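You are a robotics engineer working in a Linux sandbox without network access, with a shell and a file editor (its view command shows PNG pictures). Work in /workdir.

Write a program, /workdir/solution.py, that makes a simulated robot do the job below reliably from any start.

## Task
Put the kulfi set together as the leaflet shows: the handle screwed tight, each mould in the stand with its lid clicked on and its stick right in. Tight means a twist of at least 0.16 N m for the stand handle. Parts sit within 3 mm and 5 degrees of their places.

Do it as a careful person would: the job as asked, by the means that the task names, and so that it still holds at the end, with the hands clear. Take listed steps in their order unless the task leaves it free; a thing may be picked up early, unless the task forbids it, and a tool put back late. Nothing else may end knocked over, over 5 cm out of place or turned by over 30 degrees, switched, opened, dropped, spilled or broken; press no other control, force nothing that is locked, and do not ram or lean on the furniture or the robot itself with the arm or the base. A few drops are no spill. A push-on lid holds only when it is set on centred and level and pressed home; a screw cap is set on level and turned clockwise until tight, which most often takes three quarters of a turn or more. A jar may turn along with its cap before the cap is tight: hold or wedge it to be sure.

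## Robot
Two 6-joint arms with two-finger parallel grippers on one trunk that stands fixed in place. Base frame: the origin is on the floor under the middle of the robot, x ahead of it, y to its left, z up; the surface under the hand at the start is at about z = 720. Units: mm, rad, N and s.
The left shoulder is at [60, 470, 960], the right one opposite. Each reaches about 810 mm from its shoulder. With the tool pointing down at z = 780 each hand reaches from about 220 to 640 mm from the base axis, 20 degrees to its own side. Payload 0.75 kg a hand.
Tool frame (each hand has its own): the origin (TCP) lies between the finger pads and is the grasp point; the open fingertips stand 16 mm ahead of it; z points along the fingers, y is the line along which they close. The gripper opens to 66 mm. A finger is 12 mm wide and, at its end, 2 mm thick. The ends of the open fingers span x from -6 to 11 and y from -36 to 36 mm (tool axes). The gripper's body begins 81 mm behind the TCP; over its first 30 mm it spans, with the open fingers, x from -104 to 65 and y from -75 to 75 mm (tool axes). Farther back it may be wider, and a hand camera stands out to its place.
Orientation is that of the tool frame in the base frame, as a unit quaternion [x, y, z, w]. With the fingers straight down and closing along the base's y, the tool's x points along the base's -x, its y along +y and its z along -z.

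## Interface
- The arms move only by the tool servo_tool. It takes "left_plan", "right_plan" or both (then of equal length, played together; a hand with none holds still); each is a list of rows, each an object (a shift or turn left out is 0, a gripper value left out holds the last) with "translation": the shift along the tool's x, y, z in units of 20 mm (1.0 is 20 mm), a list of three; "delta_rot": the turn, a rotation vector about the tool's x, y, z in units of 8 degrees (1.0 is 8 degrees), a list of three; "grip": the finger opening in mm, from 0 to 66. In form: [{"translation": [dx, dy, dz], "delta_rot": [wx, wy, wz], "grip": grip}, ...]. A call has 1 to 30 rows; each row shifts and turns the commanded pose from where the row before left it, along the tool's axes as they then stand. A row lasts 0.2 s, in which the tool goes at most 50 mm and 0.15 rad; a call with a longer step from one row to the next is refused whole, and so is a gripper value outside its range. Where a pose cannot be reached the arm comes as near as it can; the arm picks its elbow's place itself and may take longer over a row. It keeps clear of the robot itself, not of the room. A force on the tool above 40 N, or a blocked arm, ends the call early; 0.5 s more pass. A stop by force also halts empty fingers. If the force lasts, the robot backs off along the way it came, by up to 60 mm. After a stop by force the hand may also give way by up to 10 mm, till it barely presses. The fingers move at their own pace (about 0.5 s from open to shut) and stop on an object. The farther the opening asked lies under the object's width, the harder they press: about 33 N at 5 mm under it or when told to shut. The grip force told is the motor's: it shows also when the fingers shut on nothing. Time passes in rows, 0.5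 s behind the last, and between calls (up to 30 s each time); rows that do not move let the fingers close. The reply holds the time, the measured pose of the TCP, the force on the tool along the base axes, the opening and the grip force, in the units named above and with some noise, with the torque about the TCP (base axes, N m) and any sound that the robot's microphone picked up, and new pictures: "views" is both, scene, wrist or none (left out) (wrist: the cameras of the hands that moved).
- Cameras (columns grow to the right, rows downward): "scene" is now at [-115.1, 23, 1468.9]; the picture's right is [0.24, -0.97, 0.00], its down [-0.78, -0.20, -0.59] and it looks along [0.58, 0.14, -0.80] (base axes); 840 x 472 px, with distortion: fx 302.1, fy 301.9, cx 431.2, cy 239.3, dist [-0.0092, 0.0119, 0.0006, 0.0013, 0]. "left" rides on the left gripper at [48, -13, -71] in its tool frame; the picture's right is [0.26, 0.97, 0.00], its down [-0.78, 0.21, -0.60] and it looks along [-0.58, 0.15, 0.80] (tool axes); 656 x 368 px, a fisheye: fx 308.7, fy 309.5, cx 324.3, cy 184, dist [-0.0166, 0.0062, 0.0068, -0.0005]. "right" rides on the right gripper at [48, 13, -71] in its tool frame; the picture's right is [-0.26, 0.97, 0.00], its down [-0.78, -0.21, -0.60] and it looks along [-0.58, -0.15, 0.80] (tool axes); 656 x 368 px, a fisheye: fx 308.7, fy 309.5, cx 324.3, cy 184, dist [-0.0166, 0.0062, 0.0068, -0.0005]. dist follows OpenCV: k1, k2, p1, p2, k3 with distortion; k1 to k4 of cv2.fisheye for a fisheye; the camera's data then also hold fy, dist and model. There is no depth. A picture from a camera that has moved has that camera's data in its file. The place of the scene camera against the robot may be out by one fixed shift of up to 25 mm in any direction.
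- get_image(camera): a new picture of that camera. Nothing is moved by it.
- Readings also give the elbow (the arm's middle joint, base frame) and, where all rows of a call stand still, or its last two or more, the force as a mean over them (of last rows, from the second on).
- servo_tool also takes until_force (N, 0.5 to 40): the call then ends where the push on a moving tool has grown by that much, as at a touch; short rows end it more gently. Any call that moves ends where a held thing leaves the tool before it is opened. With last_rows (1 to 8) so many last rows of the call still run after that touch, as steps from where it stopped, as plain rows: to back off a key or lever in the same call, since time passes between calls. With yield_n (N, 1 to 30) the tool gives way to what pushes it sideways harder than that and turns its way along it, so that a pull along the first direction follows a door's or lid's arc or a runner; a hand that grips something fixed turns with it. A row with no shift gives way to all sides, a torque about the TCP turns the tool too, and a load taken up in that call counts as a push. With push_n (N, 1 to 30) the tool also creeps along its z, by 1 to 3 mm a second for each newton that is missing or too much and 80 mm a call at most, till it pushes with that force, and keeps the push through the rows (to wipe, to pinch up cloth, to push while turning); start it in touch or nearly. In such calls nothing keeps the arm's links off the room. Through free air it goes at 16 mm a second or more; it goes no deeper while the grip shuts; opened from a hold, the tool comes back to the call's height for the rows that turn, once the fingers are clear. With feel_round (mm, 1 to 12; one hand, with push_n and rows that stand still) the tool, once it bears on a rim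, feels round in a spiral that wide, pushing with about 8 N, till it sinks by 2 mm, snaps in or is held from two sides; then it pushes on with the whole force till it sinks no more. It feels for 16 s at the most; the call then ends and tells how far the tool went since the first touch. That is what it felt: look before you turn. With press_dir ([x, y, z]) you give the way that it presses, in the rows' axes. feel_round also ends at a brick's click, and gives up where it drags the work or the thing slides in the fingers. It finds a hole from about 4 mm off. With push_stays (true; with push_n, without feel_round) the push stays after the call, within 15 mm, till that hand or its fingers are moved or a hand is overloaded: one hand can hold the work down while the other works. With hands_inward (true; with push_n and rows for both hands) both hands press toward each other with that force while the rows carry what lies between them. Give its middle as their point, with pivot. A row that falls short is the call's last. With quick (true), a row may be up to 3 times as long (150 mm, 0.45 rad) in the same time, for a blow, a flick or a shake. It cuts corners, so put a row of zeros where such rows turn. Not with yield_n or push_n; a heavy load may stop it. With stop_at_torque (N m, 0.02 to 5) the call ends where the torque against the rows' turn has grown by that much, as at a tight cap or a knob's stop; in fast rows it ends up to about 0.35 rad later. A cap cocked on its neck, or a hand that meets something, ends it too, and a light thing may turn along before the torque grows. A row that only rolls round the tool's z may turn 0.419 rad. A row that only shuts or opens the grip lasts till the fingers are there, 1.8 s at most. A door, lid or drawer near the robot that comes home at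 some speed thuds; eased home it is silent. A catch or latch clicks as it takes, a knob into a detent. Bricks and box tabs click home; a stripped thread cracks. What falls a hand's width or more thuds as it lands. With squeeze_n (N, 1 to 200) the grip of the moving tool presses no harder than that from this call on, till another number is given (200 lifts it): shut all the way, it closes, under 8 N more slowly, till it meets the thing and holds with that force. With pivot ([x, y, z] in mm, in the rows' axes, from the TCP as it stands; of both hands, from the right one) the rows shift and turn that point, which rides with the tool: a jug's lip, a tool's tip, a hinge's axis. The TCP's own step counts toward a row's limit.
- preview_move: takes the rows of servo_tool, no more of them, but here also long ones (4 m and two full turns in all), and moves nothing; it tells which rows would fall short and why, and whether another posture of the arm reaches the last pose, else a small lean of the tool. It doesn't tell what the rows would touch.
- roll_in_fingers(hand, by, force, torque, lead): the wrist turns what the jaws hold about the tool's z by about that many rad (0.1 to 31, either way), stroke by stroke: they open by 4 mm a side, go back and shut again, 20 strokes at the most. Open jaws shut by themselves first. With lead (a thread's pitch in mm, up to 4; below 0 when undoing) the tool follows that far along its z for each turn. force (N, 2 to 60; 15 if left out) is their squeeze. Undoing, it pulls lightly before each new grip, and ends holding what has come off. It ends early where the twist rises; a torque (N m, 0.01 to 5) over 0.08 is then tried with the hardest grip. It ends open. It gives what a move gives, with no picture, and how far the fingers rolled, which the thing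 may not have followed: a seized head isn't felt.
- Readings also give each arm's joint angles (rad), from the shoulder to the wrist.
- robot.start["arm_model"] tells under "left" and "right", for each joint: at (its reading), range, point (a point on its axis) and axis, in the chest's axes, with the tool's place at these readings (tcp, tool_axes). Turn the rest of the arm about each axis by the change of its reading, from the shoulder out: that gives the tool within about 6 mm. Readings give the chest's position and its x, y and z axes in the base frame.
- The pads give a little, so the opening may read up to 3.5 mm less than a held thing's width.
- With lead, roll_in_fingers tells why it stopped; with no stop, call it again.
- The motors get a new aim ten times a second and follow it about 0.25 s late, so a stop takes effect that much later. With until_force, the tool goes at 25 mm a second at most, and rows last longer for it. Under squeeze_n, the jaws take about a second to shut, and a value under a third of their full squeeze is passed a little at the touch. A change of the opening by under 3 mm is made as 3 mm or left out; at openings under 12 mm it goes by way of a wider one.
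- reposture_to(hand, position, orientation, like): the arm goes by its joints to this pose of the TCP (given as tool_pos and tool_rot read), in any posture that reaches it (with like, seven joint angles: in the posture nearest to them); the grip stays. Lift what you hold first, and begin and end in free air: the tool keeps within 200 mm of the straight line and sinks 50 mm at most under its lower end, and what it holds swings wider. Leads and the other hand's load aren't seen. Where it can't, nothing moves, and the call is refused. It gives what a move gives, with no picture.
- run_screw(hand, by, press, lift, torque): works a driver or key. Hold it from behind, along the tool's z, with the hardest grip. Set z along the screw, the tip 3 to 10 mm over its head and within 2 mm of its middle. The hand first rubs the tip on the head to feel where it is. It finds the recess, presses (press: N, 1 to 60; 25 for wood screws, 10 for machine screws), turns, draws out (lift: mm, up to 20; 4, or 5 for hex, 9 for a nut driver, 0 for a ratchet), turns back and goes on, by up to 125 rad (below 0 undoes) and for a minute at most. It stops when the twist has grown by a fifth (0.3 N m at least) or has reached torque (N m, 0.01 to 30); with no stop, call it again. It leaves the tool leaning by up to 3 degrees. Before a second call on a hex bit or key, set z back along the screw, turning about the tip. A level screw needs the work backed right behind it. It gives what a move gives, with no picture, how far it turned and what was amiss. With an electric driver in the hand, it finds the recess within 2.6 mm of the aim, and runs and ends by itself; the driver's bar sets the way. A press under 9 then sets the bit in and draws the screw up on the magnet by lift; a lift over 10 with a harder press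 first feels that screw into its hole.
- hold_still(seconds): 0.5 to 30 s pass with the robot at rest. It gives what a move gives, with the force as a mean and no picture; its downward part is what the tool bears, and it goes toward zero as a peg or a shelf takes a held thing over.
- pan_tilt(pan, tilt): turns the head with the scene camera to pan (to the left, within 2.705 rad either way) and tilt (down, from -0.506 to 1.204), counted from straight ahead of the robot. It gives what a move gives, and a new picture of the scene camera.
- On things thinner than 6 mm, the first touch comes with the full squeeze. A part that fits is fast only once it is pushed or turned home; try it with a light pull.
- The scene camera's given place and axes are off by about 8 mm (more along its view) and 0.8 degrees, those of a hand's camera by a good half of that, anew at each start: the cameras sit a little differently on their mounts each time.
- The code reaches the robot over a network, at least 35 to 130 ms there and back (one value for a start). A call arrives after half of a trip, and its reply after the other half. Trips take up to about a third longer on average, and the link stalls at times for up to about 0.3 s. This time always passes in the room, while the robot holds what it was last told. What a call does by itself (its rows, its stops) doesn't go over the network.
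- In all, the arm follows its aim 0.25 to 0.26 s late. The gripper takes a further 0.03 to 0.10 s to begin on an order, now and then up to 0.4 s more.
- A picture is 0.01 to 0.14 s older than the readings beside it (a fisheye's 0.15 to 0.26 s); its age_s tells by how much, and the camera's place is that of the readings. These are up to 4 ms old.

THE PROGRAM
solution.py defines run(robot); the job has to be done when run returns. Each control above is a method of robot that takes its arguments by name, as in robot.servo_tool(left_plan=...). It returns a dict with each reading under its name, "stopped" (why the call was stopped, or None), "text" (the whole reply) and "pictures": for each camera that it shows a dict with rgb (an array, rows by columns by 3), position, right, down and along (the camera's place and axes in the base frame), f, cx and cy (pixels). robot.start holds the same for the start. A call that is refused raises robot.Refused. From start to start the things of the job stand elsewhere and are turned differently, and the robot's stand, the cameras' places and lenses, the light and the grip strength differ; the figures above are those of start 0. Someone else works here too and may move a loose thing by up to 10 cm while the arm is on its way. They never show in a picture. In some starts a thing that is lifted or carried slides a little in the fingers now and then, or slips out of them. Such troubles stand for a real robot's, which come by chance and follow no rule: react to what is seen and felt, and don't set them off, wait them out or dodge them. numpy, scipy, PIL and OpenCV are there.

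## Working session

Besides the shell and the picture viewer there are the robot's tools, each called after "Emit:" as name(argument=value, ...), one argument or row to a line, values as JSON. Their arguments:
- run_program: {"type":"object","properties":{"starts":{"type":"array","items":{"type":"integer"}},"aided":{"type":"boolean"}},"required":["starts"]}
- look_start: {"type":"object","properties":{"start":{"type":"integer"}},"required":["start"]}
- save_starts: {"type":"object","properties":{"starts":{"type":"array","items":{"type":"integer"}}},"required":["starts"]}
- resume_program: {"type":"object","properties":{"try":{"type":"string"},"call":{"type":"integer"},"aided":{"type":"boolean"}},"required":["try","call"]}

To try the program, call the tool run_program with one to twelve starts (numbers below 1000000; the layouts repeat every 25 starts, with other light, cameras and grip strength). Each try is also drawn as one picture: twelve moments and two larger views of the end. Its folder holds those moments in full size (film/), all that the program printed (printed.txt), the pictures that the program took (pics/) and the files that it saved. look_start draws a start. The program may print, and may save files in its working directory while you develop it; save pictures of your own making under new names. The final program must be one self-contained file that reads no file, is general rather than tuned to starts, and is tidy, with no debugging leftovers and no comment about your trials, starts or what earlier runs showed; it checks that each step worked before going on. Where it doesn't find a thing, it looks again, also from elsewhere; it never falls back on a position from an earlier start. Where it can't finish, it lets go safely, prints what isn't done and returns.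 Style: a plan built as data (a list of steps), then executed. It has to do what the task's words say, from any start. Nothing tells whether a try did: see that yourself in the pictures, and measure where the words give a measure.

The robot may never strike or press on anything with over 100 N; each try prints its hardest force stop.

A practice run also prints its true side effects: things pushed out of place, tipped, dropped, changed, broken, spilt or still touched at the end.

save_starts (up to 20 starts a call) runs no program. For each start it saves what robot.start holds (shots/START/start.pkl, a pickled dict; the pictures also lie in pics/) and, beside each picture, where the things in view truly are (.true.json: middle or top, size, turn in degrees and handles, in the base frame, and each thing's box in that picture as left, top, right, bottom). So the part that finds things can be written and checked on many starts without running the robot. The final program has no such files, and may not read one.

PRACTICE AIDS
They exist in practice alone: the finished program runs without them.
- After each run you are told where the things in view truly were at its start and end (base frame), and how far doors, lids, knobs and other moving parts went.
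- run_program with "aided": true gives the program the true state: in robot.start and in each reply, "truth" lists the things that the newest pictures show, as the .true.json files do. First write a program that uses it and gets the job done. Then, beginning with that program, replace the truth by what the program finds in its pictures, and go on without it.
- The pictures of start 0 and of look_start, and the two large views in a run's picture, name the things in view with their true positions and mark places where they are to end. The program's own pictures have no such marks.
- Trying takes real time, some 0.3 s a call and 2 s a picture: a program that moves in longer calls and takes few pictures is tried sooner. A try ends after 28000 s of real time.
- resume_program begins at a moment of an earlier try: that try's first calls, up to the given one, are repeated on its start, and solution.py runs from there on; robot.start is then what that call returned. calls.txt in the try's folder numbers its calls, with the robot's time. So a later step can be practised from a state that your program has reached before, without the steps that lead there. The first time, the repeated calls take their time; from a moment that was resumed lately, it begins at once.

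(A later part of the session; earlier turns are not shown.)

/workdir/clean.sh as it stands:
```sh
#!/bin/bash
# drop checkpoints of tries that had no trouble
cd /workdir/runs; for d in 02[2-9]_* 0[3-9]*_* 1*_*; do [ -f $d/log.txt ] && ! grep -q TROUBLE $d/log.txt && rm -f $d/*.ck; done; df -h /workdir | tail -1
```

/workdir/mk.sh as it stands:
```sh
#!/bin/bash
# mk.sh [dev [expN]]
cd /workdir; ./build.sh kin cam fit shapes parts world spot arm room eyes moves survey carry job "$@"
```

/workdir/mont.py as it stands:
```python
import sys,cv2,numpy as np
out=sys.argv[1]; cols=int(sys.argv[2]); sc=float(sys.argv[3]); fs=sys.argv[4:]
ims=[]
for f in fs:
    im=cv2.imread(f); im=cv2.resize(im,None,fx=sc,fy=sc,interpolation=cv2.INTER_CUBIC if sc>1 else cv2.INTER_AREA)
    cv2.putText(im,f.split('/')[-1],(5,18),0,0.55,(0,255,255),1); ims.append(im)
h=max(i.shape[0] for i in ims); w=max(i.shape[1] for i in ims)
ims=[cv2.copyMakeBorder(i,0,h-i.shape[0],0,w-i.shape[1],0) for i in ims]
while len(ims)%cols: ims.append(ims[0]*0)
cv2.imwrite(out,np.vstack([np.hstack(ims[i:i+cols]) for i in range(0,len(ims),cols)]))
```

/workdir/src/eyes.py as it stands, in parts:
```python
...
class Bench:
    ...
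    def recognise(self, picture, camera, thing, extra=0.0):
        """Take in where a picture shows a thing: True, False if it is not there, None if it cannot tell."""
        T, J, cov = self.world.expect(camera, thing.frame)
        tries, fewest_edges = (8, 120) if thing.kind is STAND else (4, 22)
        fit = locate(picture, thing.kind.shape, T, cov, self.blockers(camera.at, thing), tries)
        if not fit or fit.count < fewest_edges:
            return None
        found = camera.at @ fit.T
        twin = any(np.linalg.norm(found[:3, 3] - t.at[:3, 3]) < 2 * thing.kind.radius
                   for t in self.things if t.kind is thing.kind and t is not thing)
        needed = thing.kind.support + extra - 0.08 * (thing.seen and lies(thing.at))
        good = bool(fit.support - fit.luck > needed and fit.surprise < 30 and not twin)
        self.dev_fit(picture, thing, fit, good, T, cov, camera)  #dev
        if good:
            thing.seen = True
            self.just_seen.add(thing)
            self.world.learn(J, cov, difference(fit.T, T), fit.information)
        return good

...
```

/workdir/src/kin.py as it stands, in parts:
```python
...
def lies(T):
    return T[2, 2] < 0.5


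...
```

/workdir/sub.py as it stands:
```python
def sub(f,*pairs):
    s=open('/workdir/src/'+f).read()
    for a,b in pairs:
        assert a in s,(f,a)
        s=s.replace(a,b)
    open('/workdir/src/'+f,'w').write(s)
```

```bash
cd /workdir && ls runs/044_start26 | head; ls runs/044_start26/pics | sed -n 1,400p | tr '\n' ' ' | cut -c1-600; cat t50.py
```

```text
calls.txt
film
film.png
fits.pkl
log.txt
o0009_left.jpg
o0010_left.jpg
o0012_left.jpg
o0014_left.jpg
o0016_right.jpg
000_left.json 000_left.png 000_right.json 000_right.png 000_scene.json 000_scene.png 008_scene.json 008_scene.png 009_scene.json 009_scene.png 012_left.json 012_left.png 013_left.json 013_left.png 015_left.json 015_left.png 018_left.json 018_left.png 020_right.json 020_right.png 023_right.json 023_right.png 026_right.json 026_right.png 029_left.json 029_left.png 031_right.json 031_right.png 034_right.json 034_right.png 038_left.json 038_left.png 040_left.json 040_left.png 043_left.json 043_left.png 047_left.json 047_left.png 061_scene.json 061_scene.png 065_left.json 065_left.png 068_left.json
"""t50.py RUNDIR t0 t1 [scale cols]: montage of a clean run's pictures between two robot times"""
import sys,glob,cv2,numpy as np
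run,t0,t1=sys.argv[1],float(sys.argv[2]),float(sys.argv[3]); sc=float(sys.argv[4]) if len(sys.argv)>4 else .33; cols=int(sys.argv[5]) if len(sys.argv)>5 else 6
C=[l.split() for l in open(run+'/calls.txt')]; C=[(int(c[0]),float(c[1])) for c in C if c[3] in('get_image','pan_tilt')]
P=sorted(glob.glob(run+'/pics/*.png'),key=lambda p:int(p.split('/')[-1].split('_')[0]))[3:]
tiles=[]
for (n,t),p in zip(C,P):
    if t0<=t<=t1:
        im=cv2.resize(cv2.imread(p),None,fx=sc,fy=sc,interpolation=cv2.INTER_AREA); im=cv2.resize(im,(int(656*sc),int(368*sc)))
        tiles.append(cv2.putText(im,'%ds %s'%(t,p.split('/')[-1][:5]),(2,12),0,.42,(0,255,255),1))
while len(tiles)%cols: tiles.append(0*tiles[0])
cv2.imwrite('v/a.png',np.vstack([np.hstack(tiles[i:i+cols]) for i in range(0,len(tiles),cols)])); print(len(C),len(P),len(tiles))
```

```bash
cd /workdir && python3 mont.py v/a.png 2 0.5 runs/044_start26/o0224_right.jpg runs/044_start26/o0228_right.jpg
```

```text
(no output)
```

View /workdir/v/a.png

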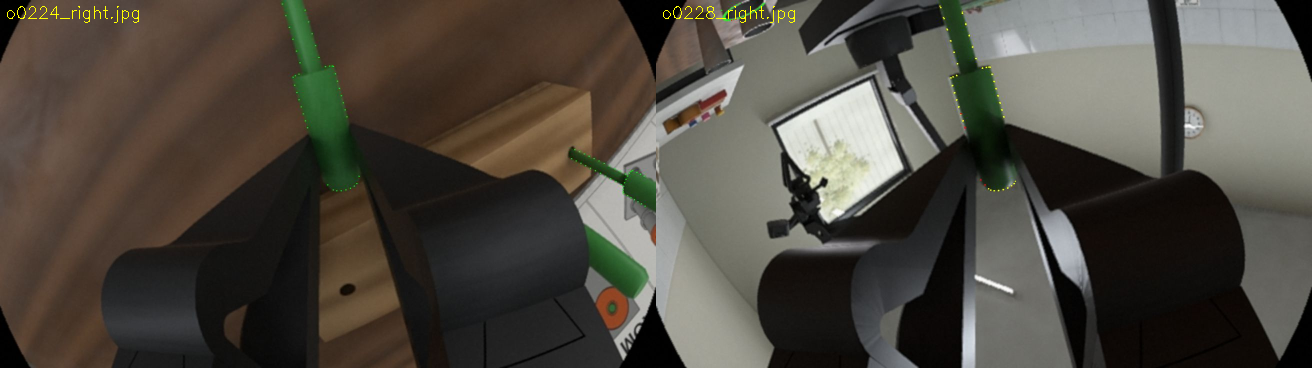

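```bash
cd /workdir && cat > e15.py <<'E'
from sub import sub
sub('eyes.py',("""        needed = thing.kind.support + extra - 0.08 * (thing.seen and lies(thing.at))
""","""        odd_view = thing.seen and (lies(thing.at) or abs(thing.frame.T[2, 2]) < 0.5)
        needed = thing.kind.support * (0.73 if odd_view else 1.0) + extra
"""))
E
python3 e15.py; ./clean.sh; ./mk.sh dev exp19; python3 -c "import solution"
```

```text
/dev/vda        252G   24G   58G  30% /
```

Emit:
run_program(
  starts=[26,31,58,44],
  aided=true,
)

```text
start 26: the program ran to its end; ended at 514 s after 284 calls; force stops 0; side effects: none; picture: runs/045_start26/film.png
truly, at the start (base frame, mm): kulfi stand middle [402.0, 41.0, 754.0], turned -175.0 degrees; kulfi mould middle [354.0, 186.0, 765.0], turned 106.0 degrees; kulfi stick middle [561.0, -151.0, 785.0], turned -111.0 degrees; kulfi mould middle [314.0, 305.0, 765.0], turned -104.0 degrees; kulfi stick middle [543.0, -197.0, 785.0], turned -111.0 degrees; kulfi mould middle [431.0, 241.0, 765.0], turned 71.0 degrees; kulfi stick middle [525.0, -244.0, 785.0], turned -111.0 degrees; kulfi mould middle [376.0, 416.0, 765.0], turned 6.0 degrees; kulfi stick middle [506.0, -289.0, 785.0], turned -111.0 degrees; mould lid middle [256.0, -12.0, 731.0], turned -103.0 degrees; mould lid middle [279.0, -214.0, 731.0], turned -114.0 degrees; mould lid middle [313.0, -126.0, 731.0], turned -82.0 degrees; mould lid middle [401.0, -116.0, 731.0], turned -101.0 degrees; stand handle middle [503.0, 202.0, 785.0], turned -110.0 degrees; stick block middle [535.0, -219.0, 740.0], turned -111.0 degrees
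truly, at the end (base frame, mm): kulfi stand middle [384.0, 1.0, 754.0], turned -175.0 degrees; kulfi mould middle [346.0, -44.0, 773.0], turned 108.0 degrees; kulfi stick middle [561.0, -151.0, 785.0], turned -111.0 degrees; kulfi mould middle [314.0, 305.0, 765.0], turned -104.0 degrees; kulfi mould middle [418.0, 310.0, 765.0], turned -155.0 degrees; kulfi stick middle [525.0, -244.0, 785.0], turned -111.0 degrees; kulfi mould middle [376.0, 416.0, 765.0], turned 6.0 degrees; kulfi stick middle [346.0, -44.0, 811.0], turned 92.0 degrees; mould lid middle [256.0, -12.0, 731.0], turned -103.0 degrees; mould lid middle [279.0, -214.0, 731.0], turned -114.0 degrees; mould lid middle [313.0, -126.0, 731.0], turned -82.0 degrees; mould lid middle [346.0, -44.0, 818.0], turned -82.0 degrees; stand handle middle [503.0, 202.0, 785.0], turned -110.0 degrees; stick block middle [534.0, -219.0, 740.0], turned -111.0 degrees; leaflet middle [772.0, -92.0, 853.0], turned -103.0 degrees
TROUBLE 40 t 89.3 put mould 1 in the stand: dropped
TROUBLE 85 t 177.6 put mould 1 in the stand: no hand could get at a mould
TROUBLE 210 t 384.2 put stick 1 in: dropped
The kulfi set is put together.

start 31: the program ran to its end; ended at 579 s after 304 calls; force stops 0; side effects: none; picture: runs/045_start31/film.png
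truly, at the start (base frame, mm): kulfi stand middle [509.0, 46.0, 754.0], turned 3.0 degrees; kulfi mould middle [371.0, 112.0, 765.0], turned 13.0 degrees; kulfi stick middle [490.0, -128.0, 785.0], turned -73.0 degrees; kulfi mould middle [392.0, 383.0, 765.0], turned -168.0 degrees; kulfi stick middle [505.0, -176.0, 785.0], turned -73.0 degrees; kulfi mould middle [447.0, 263.0, 765.0], turned -162.0 degrees; kulfi stick middle [519.0, -224.0, 785.0], turned -73.0 degrees; kulfi mould middle [500.0, 369.0, 765.0], turned 129.0 degrees; kulfi stick middle [531.0, -271.0, 785.0], turned -73.0 degrees; mould lid middle [312.0, 28.0, 731.0], turned -94.0 degrees; mould lid middle [244.0, -125.0, 731.0], turned -123.0 degrees; mould lid middle [365.0, -72.0, 731.0], turned -100.0 degrees; mould lid middle [368.0, -154.0, 731.0], turned -81.0 degrees; stand handle middle [522.0, 286.0, 785.0], turned -128.0 degrees; stick block middle [511.0, -199.0, 740.0], turned -73.0 degrees
truly, at the end (base frame, mm): kulfi stand middle [324.0, 61.0, 754.0], turned 18.0 degrees; kulfi mould middle [297.0, 8.0, 773.0], turned 33.0 degrees; kulfi stick middle [417.0, -230.0, 726.0], turned -111.0 degrees; kulfi mould middle [392.0, 383.0, 765.0], turned -168.0 degrees; kulfi stick middle [296.0, 8.0, 811.0], turned 79.0 degrees; kulfi mould middle [323.0, 280.0, 765.0], turned -4.0 degrees; kulfi stick middle [531.0, -249.0, 785.0], turned -75.0 degrees; kulfi mould middle [500.0, 369.0, 765.0], turned 129.0 degrees; kulfi stick middle [543.0, -298.0, 785.0], turned -72.0 degrees; mould lid middle [297.0, 8.0, 818.0], turned -63.0 degrees; mould lid middle [244.0, -125.0, 731.0], turned -123.0 degrees; mould lid middle [365.0, -72.0, 731.0], turned -100.0 degrees; mould lid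 middle [366.0, -153.0, 731.0], turned -83.0 degrees; stand handle middle [522.0, 286.0, 785.0], turned -128.0 degrees; stick block middle [523.0, -223.0, 740.0], turned -74.0 degrees
TROUBLE 38 t 82.7 put mould 1 in the stand: dropped
TROUBLE 85 t 180.9 put mould 1 in the stand: no hand could get at a mould
TROUBLE 228 t 416.3 put stick 1 in: dropped
TROUBLE 247 t 460.6 put stick 1 in: the stick is not where it was
TROUBLE 261 t 493.4 put stick 1 in: the stick is not where it was
The kulfi set is put together.

start 58: the program ran to its end; ended at 365 s after 159 calls; force stops 0; side effects: none; picture: runs/045_start58/film.png
truly, at the start (base frame, mm): kulfi stand middle [451.0, 64.0, 754.0], turned -119.0 degrees; kulfi mould middle [391.0, 223.0, 765.0], turned -103.0 degrees; kulfi stick middle [589.0, -80.0, 785.0], turned -95.0 degrees; kulfi mould middle [385.0, 317.0, 765.0], turned -26.0 degrees; kulfi stick middle [585.0, -130.0, 785.0], turned -95.0 degrees; kulfi mould middle [559.0, 193.0, 765.0], turned -130.0 degrees; kulfi stick middle [580.0, -180.0, 785.0], turned -95.0 degrees; kulfi mould middle [460.0, 215.0, 765.0], turned 98.0 degrees; kulfi stick middle [574.0, -228.0, 785.0], turned -95.0 degrees; mould lid middle [313.0, -77.0, 731.0], turned -137.0 degrees; mould lid middle [289.0, -191.0, 731.0], turned -100.0 degrees; mould lid middle [433.0, -82.0, 731.0], turned -137.0 degrees; mould lid middle [389.0, -223.0, 731.0], turned -117.0 degrees; stand handle middle [630.0, 215.0, 785.0], turned -137.0 degrees; stick block middle [582.0, -153.0, 740.0], turned -95.0 degrees
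truly, at the end (base frame, mm): kulfi stand middle [327.0, -9.0, 754.0], turned -103.0 degrees; kulfi mould middle [391.0, 223.0, 765.0], turned -103.0 degrees; kulfi stick middle [589.0, -80.0, 785.0], turned -95.0 degrees; kulfi mould middle [385.0, 317.0, 765.0], turned -26.0 degrees; kulfi stick middle [585.0, -130.0, 785.0], turned -95.0 degrees; kulfi mould middle [559.0, 193.0, 765.0], turned -130.0 degrees; kulfi stick middle [580.0, -180.0, 785.0], turned -95.0 degrees; kulfi mould middle [464.0, 202.0, 737.0], turned 59.0 degrees; kulfi stick middle [574.0, -228.0, 785.0], turned -95.0 degrees; mould lid middle [476.0, -318.0, 731.0], turned -157.0 degrees; mould lid middle [289.0, -191.0, 731.0], turned -100.0 degrees; mould lid middle [433.0, -82.0, 731.0], turned -137.0 degrees; mould lid middle [389.0, -223.0, 731.0], turned -117.0 degrees; stand handle middle [630.0, 215.0, 785.0], turned -137.0 degrees
TROUBLE 37 t 79.2 put mould 1 in the stand: dropped
TROUBLE 117 t 289.4 put mould 1 in the stand: no hand could get at a mould
TROUBLE 156 t 351.8 put mould 1 in the stand: no hand could get at a mould
TROUBLE 156 t 351.8 put mould 1 in the stand: no hand could get at a mould
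TROUBLE 156 t 351.8 put mould 1 in the stand: no hand could get at a mould
TROUBLE 156 t 351.8 put mould 1 in the stand: no hand could get at a mould
TROUBLE 156 t 351.8 put mould 1 in the stand: no hand could get at a mould

start 44: the program ran to its end; ended at 646 s after 352 calls; force stops 3, the hardest at 40 N; side effects: none; picture: runs/045_start44/film.png
truly, at the start (base frame, mm): kulfi stand middle [589.0, 35.0, 754.0], turned 130.0 degrees; kulfi mould middle [418.0, 38.0, 765.0], turned -121.0 degrees; kulfi stick middle [570.0, -135.0, 785.0], turned -96.0 degrees; kulfi mould middle [404.0, 305.0, 765.0], turned 108.0 degrees; kulfi stick middle [565.0, -184.0, 785.0], turned -96.0 degrees; kulfi mould middle [562.0, 210.0, 765.0], turned -150.0 degrees; kulfi stick middle [559.0, -234.0, 785.0], turned -96.0 degrees; kulfi mould middle [430.0, 214.0, 765.0], turned 17.0 degrees; kulfi stick middle [552.0, -282.0, 785.0], turned -96.0 degrees; mould lid middle [385.0, -63.0, 731.0], turned -65.0 degrees; mould lid middle [370.0, -147.0, 731.0], turned -87.0 degrees; mould lid middle [466.0, -132.0, 731.0], turned -74.0 degrees; mould lid middle [426.0, -235.0, 731.0], turned -121.0 degrees; stand handle middle [497.0, 240.0, 785.0], turned -91.0 degrees; stick block middle [562.0, -208.0, 740.0], turned -96.0 degrees
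truly, at the end (base frame, mm): kulfi stand middle [376.0, -4.0, 754.0], turned -174.0 degrees; kulfi mould middle [352.0, 124.0, 765.0], turned 64.0 degrees; kulfi stick middle [570.0, -134.0, 785.0], turned -96.0 degrees; kulfi mould middle [339.0, -50.0, 773.0], turned -165.0 degrees; kulfi stick middle [566.0, -184.0, 785.0], turned -96.0 degrees; kulfi mould middle [562.0, 210.0, 765.0], turned -150.0 degrees; kulfi stick middle [559.0, -233.0, 785.0], turned -96.0 degrees; kulfi mould middle [430.0, 214.0, 765.0], turned 17.0 degrees; kulfi stick middle [509.0, -268.0, 755.0], turned -91.0 degrees; mould lid middle [339.0, -50.0, 818.0], turned 46.0 degrees; mould lid middle [370.0, -147.0, 731.0], turned -87.0 degrees; mould lid middle [466.0, -132.0, 731.0], turned -74.0 degrees; mould lid middle [426.0, -235.0, 731.0], turned -121.0 degrees; stand handle middle [497.0, 240.0, 785.0], turned -91.0 degrees
TROUBLE 40 t 89.4 put mould 1 in the stand: dropped
TROUBLE 89 t 187.4 put mould 1 in the stand: no hand could get at a mould
TROUBLE 109 t 216.3 put mould 1 in the stand: stopped in row 4 (left hand): the force on the tool passed its limit at 40 N (the re
TROUBLE 130 t 242.9 put mould 1 in the stand: stopped in row 4 (left hand): the force on the tool passed its limit at 40 N (the re
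TROUBLE 254 t 437.5 put stick 1 in: stopped in row 3 (right hand): the force on the tool passed its limit at 40 N (the readings ar
TROUBLE 297 t 508.8 put stick 1 in: dropped
TROUBLE 311 t 540.8 put stick 1 in: the stick is not where it was
```

```bash
cd /workdir; grep -n -E "TROUBLE|PROVOKED|CHOOSE|STAND|short" runs/045_start44/log.txt | cut -c1-150 | head -40; echo; grep -n -A22 "PROVOKED stick" runs/045_start31/log.txt | cut -c1-170; grep -n -B6 "TROUBLE 247" runs/045_start31/log.txt | cut -c1-200
```

```text
28:CHOOSE mould left lean 24 pick 0.0 all 0.5
35:PROVOKED mould 37
36:TROUBLE 40 t 89.4 put mould 1 in the stand: dropped
55:STAND lay right -45 [413.21 111.42 732.41] [-0.65 -0.75  0.1 ]
66:TROUBLE 89 t 187.4 put mould 1 in the stand: no hand could get at a mould
69:CHOOSE mould left lean 45 pick 0.3 all 2.3
70:STAND [589.14  35.16] [-56.57  56.57  -0.52] 15.0 []
71:STAND way lean 45 reach [543, 464]
94:TROUBLE 109 t 216.3 put mould 1 in the stand: stopped in row 4 (left hand): the force on the tool passed its limit at 40 N (the readings are from a
97:CHOOSE mould left lean 45 pick 0.2 all 2.5
98:STAND [581.73  47.92] [-69.28  40.    -0.79] 15.0 []
99:STAND way lean 35 reach [570, 476]
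133:TROUBLE 130 t 242.9 put mould 1 in the stand: stopped in row 4 (left hand): the force on the tool passed its limit at 40 N (the readings are from 
136:CHOOSE mould left lean 45 pick 0.2 all 2.3
137:STAND [571.35  57.24] [-35.36  35.36  -0.52] 15.0 []
138:STAND way lean 35 reach [536, 507]
172:CHOOSE mould left lean 45 pick 0.2 all 2.3
196:CHOOSE mould left lean 12 pick 0.0 all 0.0
243:CHOOSE lid left lean 24 pick 0.0 all 0.1
293:CHOOSE stick right lean 53 pick 0.0 all 4.3
294:STAND [533.94  92.76] [-102.53 -102.53    1.31] 15.0 []
295:STAND way lean 53 reach [569, 570]
325:TROUBLE 254 t 437.5 put stick 1 in: stopped in row 3 (right hand): the force on the tool passed its limit at 40 N (the readings are from after the
328:CHOOSE stick right lean 53 pick 0.0 all 4.3
329:STAND [528.11  86.63] [-155.88  -90.      1.57] 15.0 []
330:STAND way lean 12 reach [565, 571]
369:CHOOSE stick right lean 12 pick 0.0 all 0.0
390:PROVOKED stick 294
394:TROUBLE 297 t 508.8 put stick 1 in: dropped
409:CHOOSE stick right lean 0 pick 0.0 all 0.1
413:TROUBLE 311 t 540.8 put stick 1 in: the stick is not where it was
427:CHOOSE stick right lean 12 pick 0.1 all 0.1
433:TROUBLE 327 t 575.6 put stick 1 in: the stick is not where it was
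461:TROUBLE 349 t 635.9 put stick 1 in: no hand could get at a stick
464:TROUBLE 349 t 635.9 put stick 1 in: no hand could get at a stick
467:TROUBLE 349 t 635.9 put stick 1 in: no hand could get at a stick
470:TROUBLE 349 t 635.9 put stick 1 in: no hand could get at a stick
473:TROUBLE 349 t 635.9 put stick 1 in: no hand could get at a stick
476:TROUBLE 349 t 635.9 put stick 1 in: no hand could get at a stick

186:PROVOKED stick 225
187-  EXTRA 226 {'heard': 'thud'}
188-TROUBLE 228 t 416.3 put stick 1 in: dropped
189-  CHECKPOINT s00 call 228 t 416.3
190-the stick has slipped out of the fingers
191-  spot stick 3 ('TRUE', [450.0, -152.0, 755.0], -83.0, 54, [715.0, 794.0], 'est', [426.0, -144.0, 784.8], 0.1)
192-  look 236 left stand n787 s0.62-0.02 x3 | 
193-  look 239 right stand n230 s0.75-0.05 x7; stick!! n95 s0.03-0.12 x5; stick!! n95 s0.37-0.14 x25; stick!! n82 s0.71-0.15 x56 | 
194-  look 241 right stick!! n93 s0.08-0.12 x10; stick!! n94 s0.06-0.14 x4; stick!! n84 s0.12-0.15 x15 | 
195-  spot stick 4 ('TRUE', [450.0, -152.0, 755.0], -83.0, 54, [715.0, 794.0], 'est', [461.9, -144.0, 785.0], 0.1)
196-  look 242 right stick!! n94 s0.08-0.12 x2; stick!! n96 s0.08-0.14 x1; stick!! n75 s0.75-0.16 x60 | 
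197-  look 244 right stand n374 s0.69-0.03 x7; stick!! n93 s0.48-0.13 x17; stick n66 s0.59-0.17 x17 | 
198-  CHECKPOINT s03 call 244 t 455.4
199-CHOOSE stick right lean 12 pick 0.1 all 0.2
200-  look 247 right stick!! n77 s0.16-0.08 x21; stick!! n93 s0.53-0.14 x69; stick!! n70 s0.77-0.17 x33 | 
201-TROUBLE 247 t 460.6 put stick 1 in: the stick is not where it was
202-  CHECKPOINT s00 call 247 t 460.6
203-  spot stick 3 ('TRUE', [450.0, -152.0, 755.0], -83.0, 54, [715.0, 794.0], 'est', [457.9, -144.0, 785.0], 0.1)
204-  look 253 left stand n786 s0.62-0.02 x3 | 
205-  look 256 right stand n319 s0.69-0.04 x8; stick!! n93 s0.44-0.13 x11; stick!! n68 s0.49-0.16 x20; stick n49 s0.73-0.20 x14 | 
206-  CHECKPOINT s03 call 256 t 485.3
207-CHOOSE stick right lean 0 pick 0.1 all 0.2
208-  look 259 right stand n261 s0.64-0.04 x15; stick!! n36 s0.41-0.14 x30; stick!! n40 s0.66-0.20 x33; stick n49 s0.70-0.19 x21 | 
195-  spot stick 4 ('TRUE', [450.0, -152.0, 755.0], -83.0, 54, [715.0, 794.0], 'est', [461.9, -144.0, 785.0], 0.1)
196-  look 242 right stick!! n94 s0.08-0.12 x2; stick!! n96 s0.08-0.14 x1; stick!! n75 s0.75-0.16 x60 | 
197-  look 244 right stand n374 s0.69-0.03 x7; stick!! n93 s0.48-0.13 x17; stick n66 s0.59-0.17 x17 | 
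198-  CHECKPOINT s03 call 244 t 455.4
199-CHOOSE stick right lean 12 pick 0.1 all 0.2
200-  look 247 right stick!! n77 s0.16-0.08 x21; stick!! n93 s0.53-0.14 x69; stick!! n70 s0.77-0.17 x33 | 
201:TROUBLE 247 t 460.6 put stick 1 in: the stick is not where it was
```

```bash
cd /workdir && ./clean.sh; ./mk.sh dev && timeout 560 python3 dry.py 4 | cut -c1-600; ./mk.sh; python3 unused.py; wc -l solution.py; grep -c "dev" solution.py; grep -n "dev" solution.py | head; cp solution.py solution_046.py; rm -rf src_ctx11a; cp -r src src_ctx11a
```

```text
/dev/vda        252G   25G   57G  30% /
== 4 cpu 40 robot 902 pics 226
STAND [482. -86.] [-125.57   72.5     0.  ] 15.0 ['mould'] | STAND way 12 reach [530, 502] | handle L 35 1.3 all 1.4 | mould L 24 0.0 all 0.3 | mould L 24 0.0 all 0.6 | mould L 24 0.0 all 0.9 | mould R 53 0.0 all 5.1 | STAND [357.01 -12.09] [ 0.    0.   -2.88] 15.0 [] | STAND way 12 reach [556, 559] | mould L 24 0.0 all 0.9 | lid R 0 0.0 all 0.0 | lid R 0 0.0 all 0.3 | lid R 12 0.0 all 0.9 | lid R 0 0.2 all inf | STAND [357.16 -12.17] [ 0.    0.   -2.09] 15.0 [] | STAND way 24 reach [523, 523] | lid R 0 0.2 all 0.3 | stick R 0 0.1 all 0.1 | stick R 0 0.1 all 0.1 | stick R -12 0.1 all 2.6 | STA
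unused [('run', 2288)]
twice []
2307 lines; long: []
['print(self.lose(arm.held, "has slipped out of the fingers"))', 'print("Not done:", "; ".join(step.goal for step in plan if not step.is_done()))', 'print("%s: %s" % (step.goal, trouble))', 'print("The kulfi set is put together.")']
2306 solution.py
0
```

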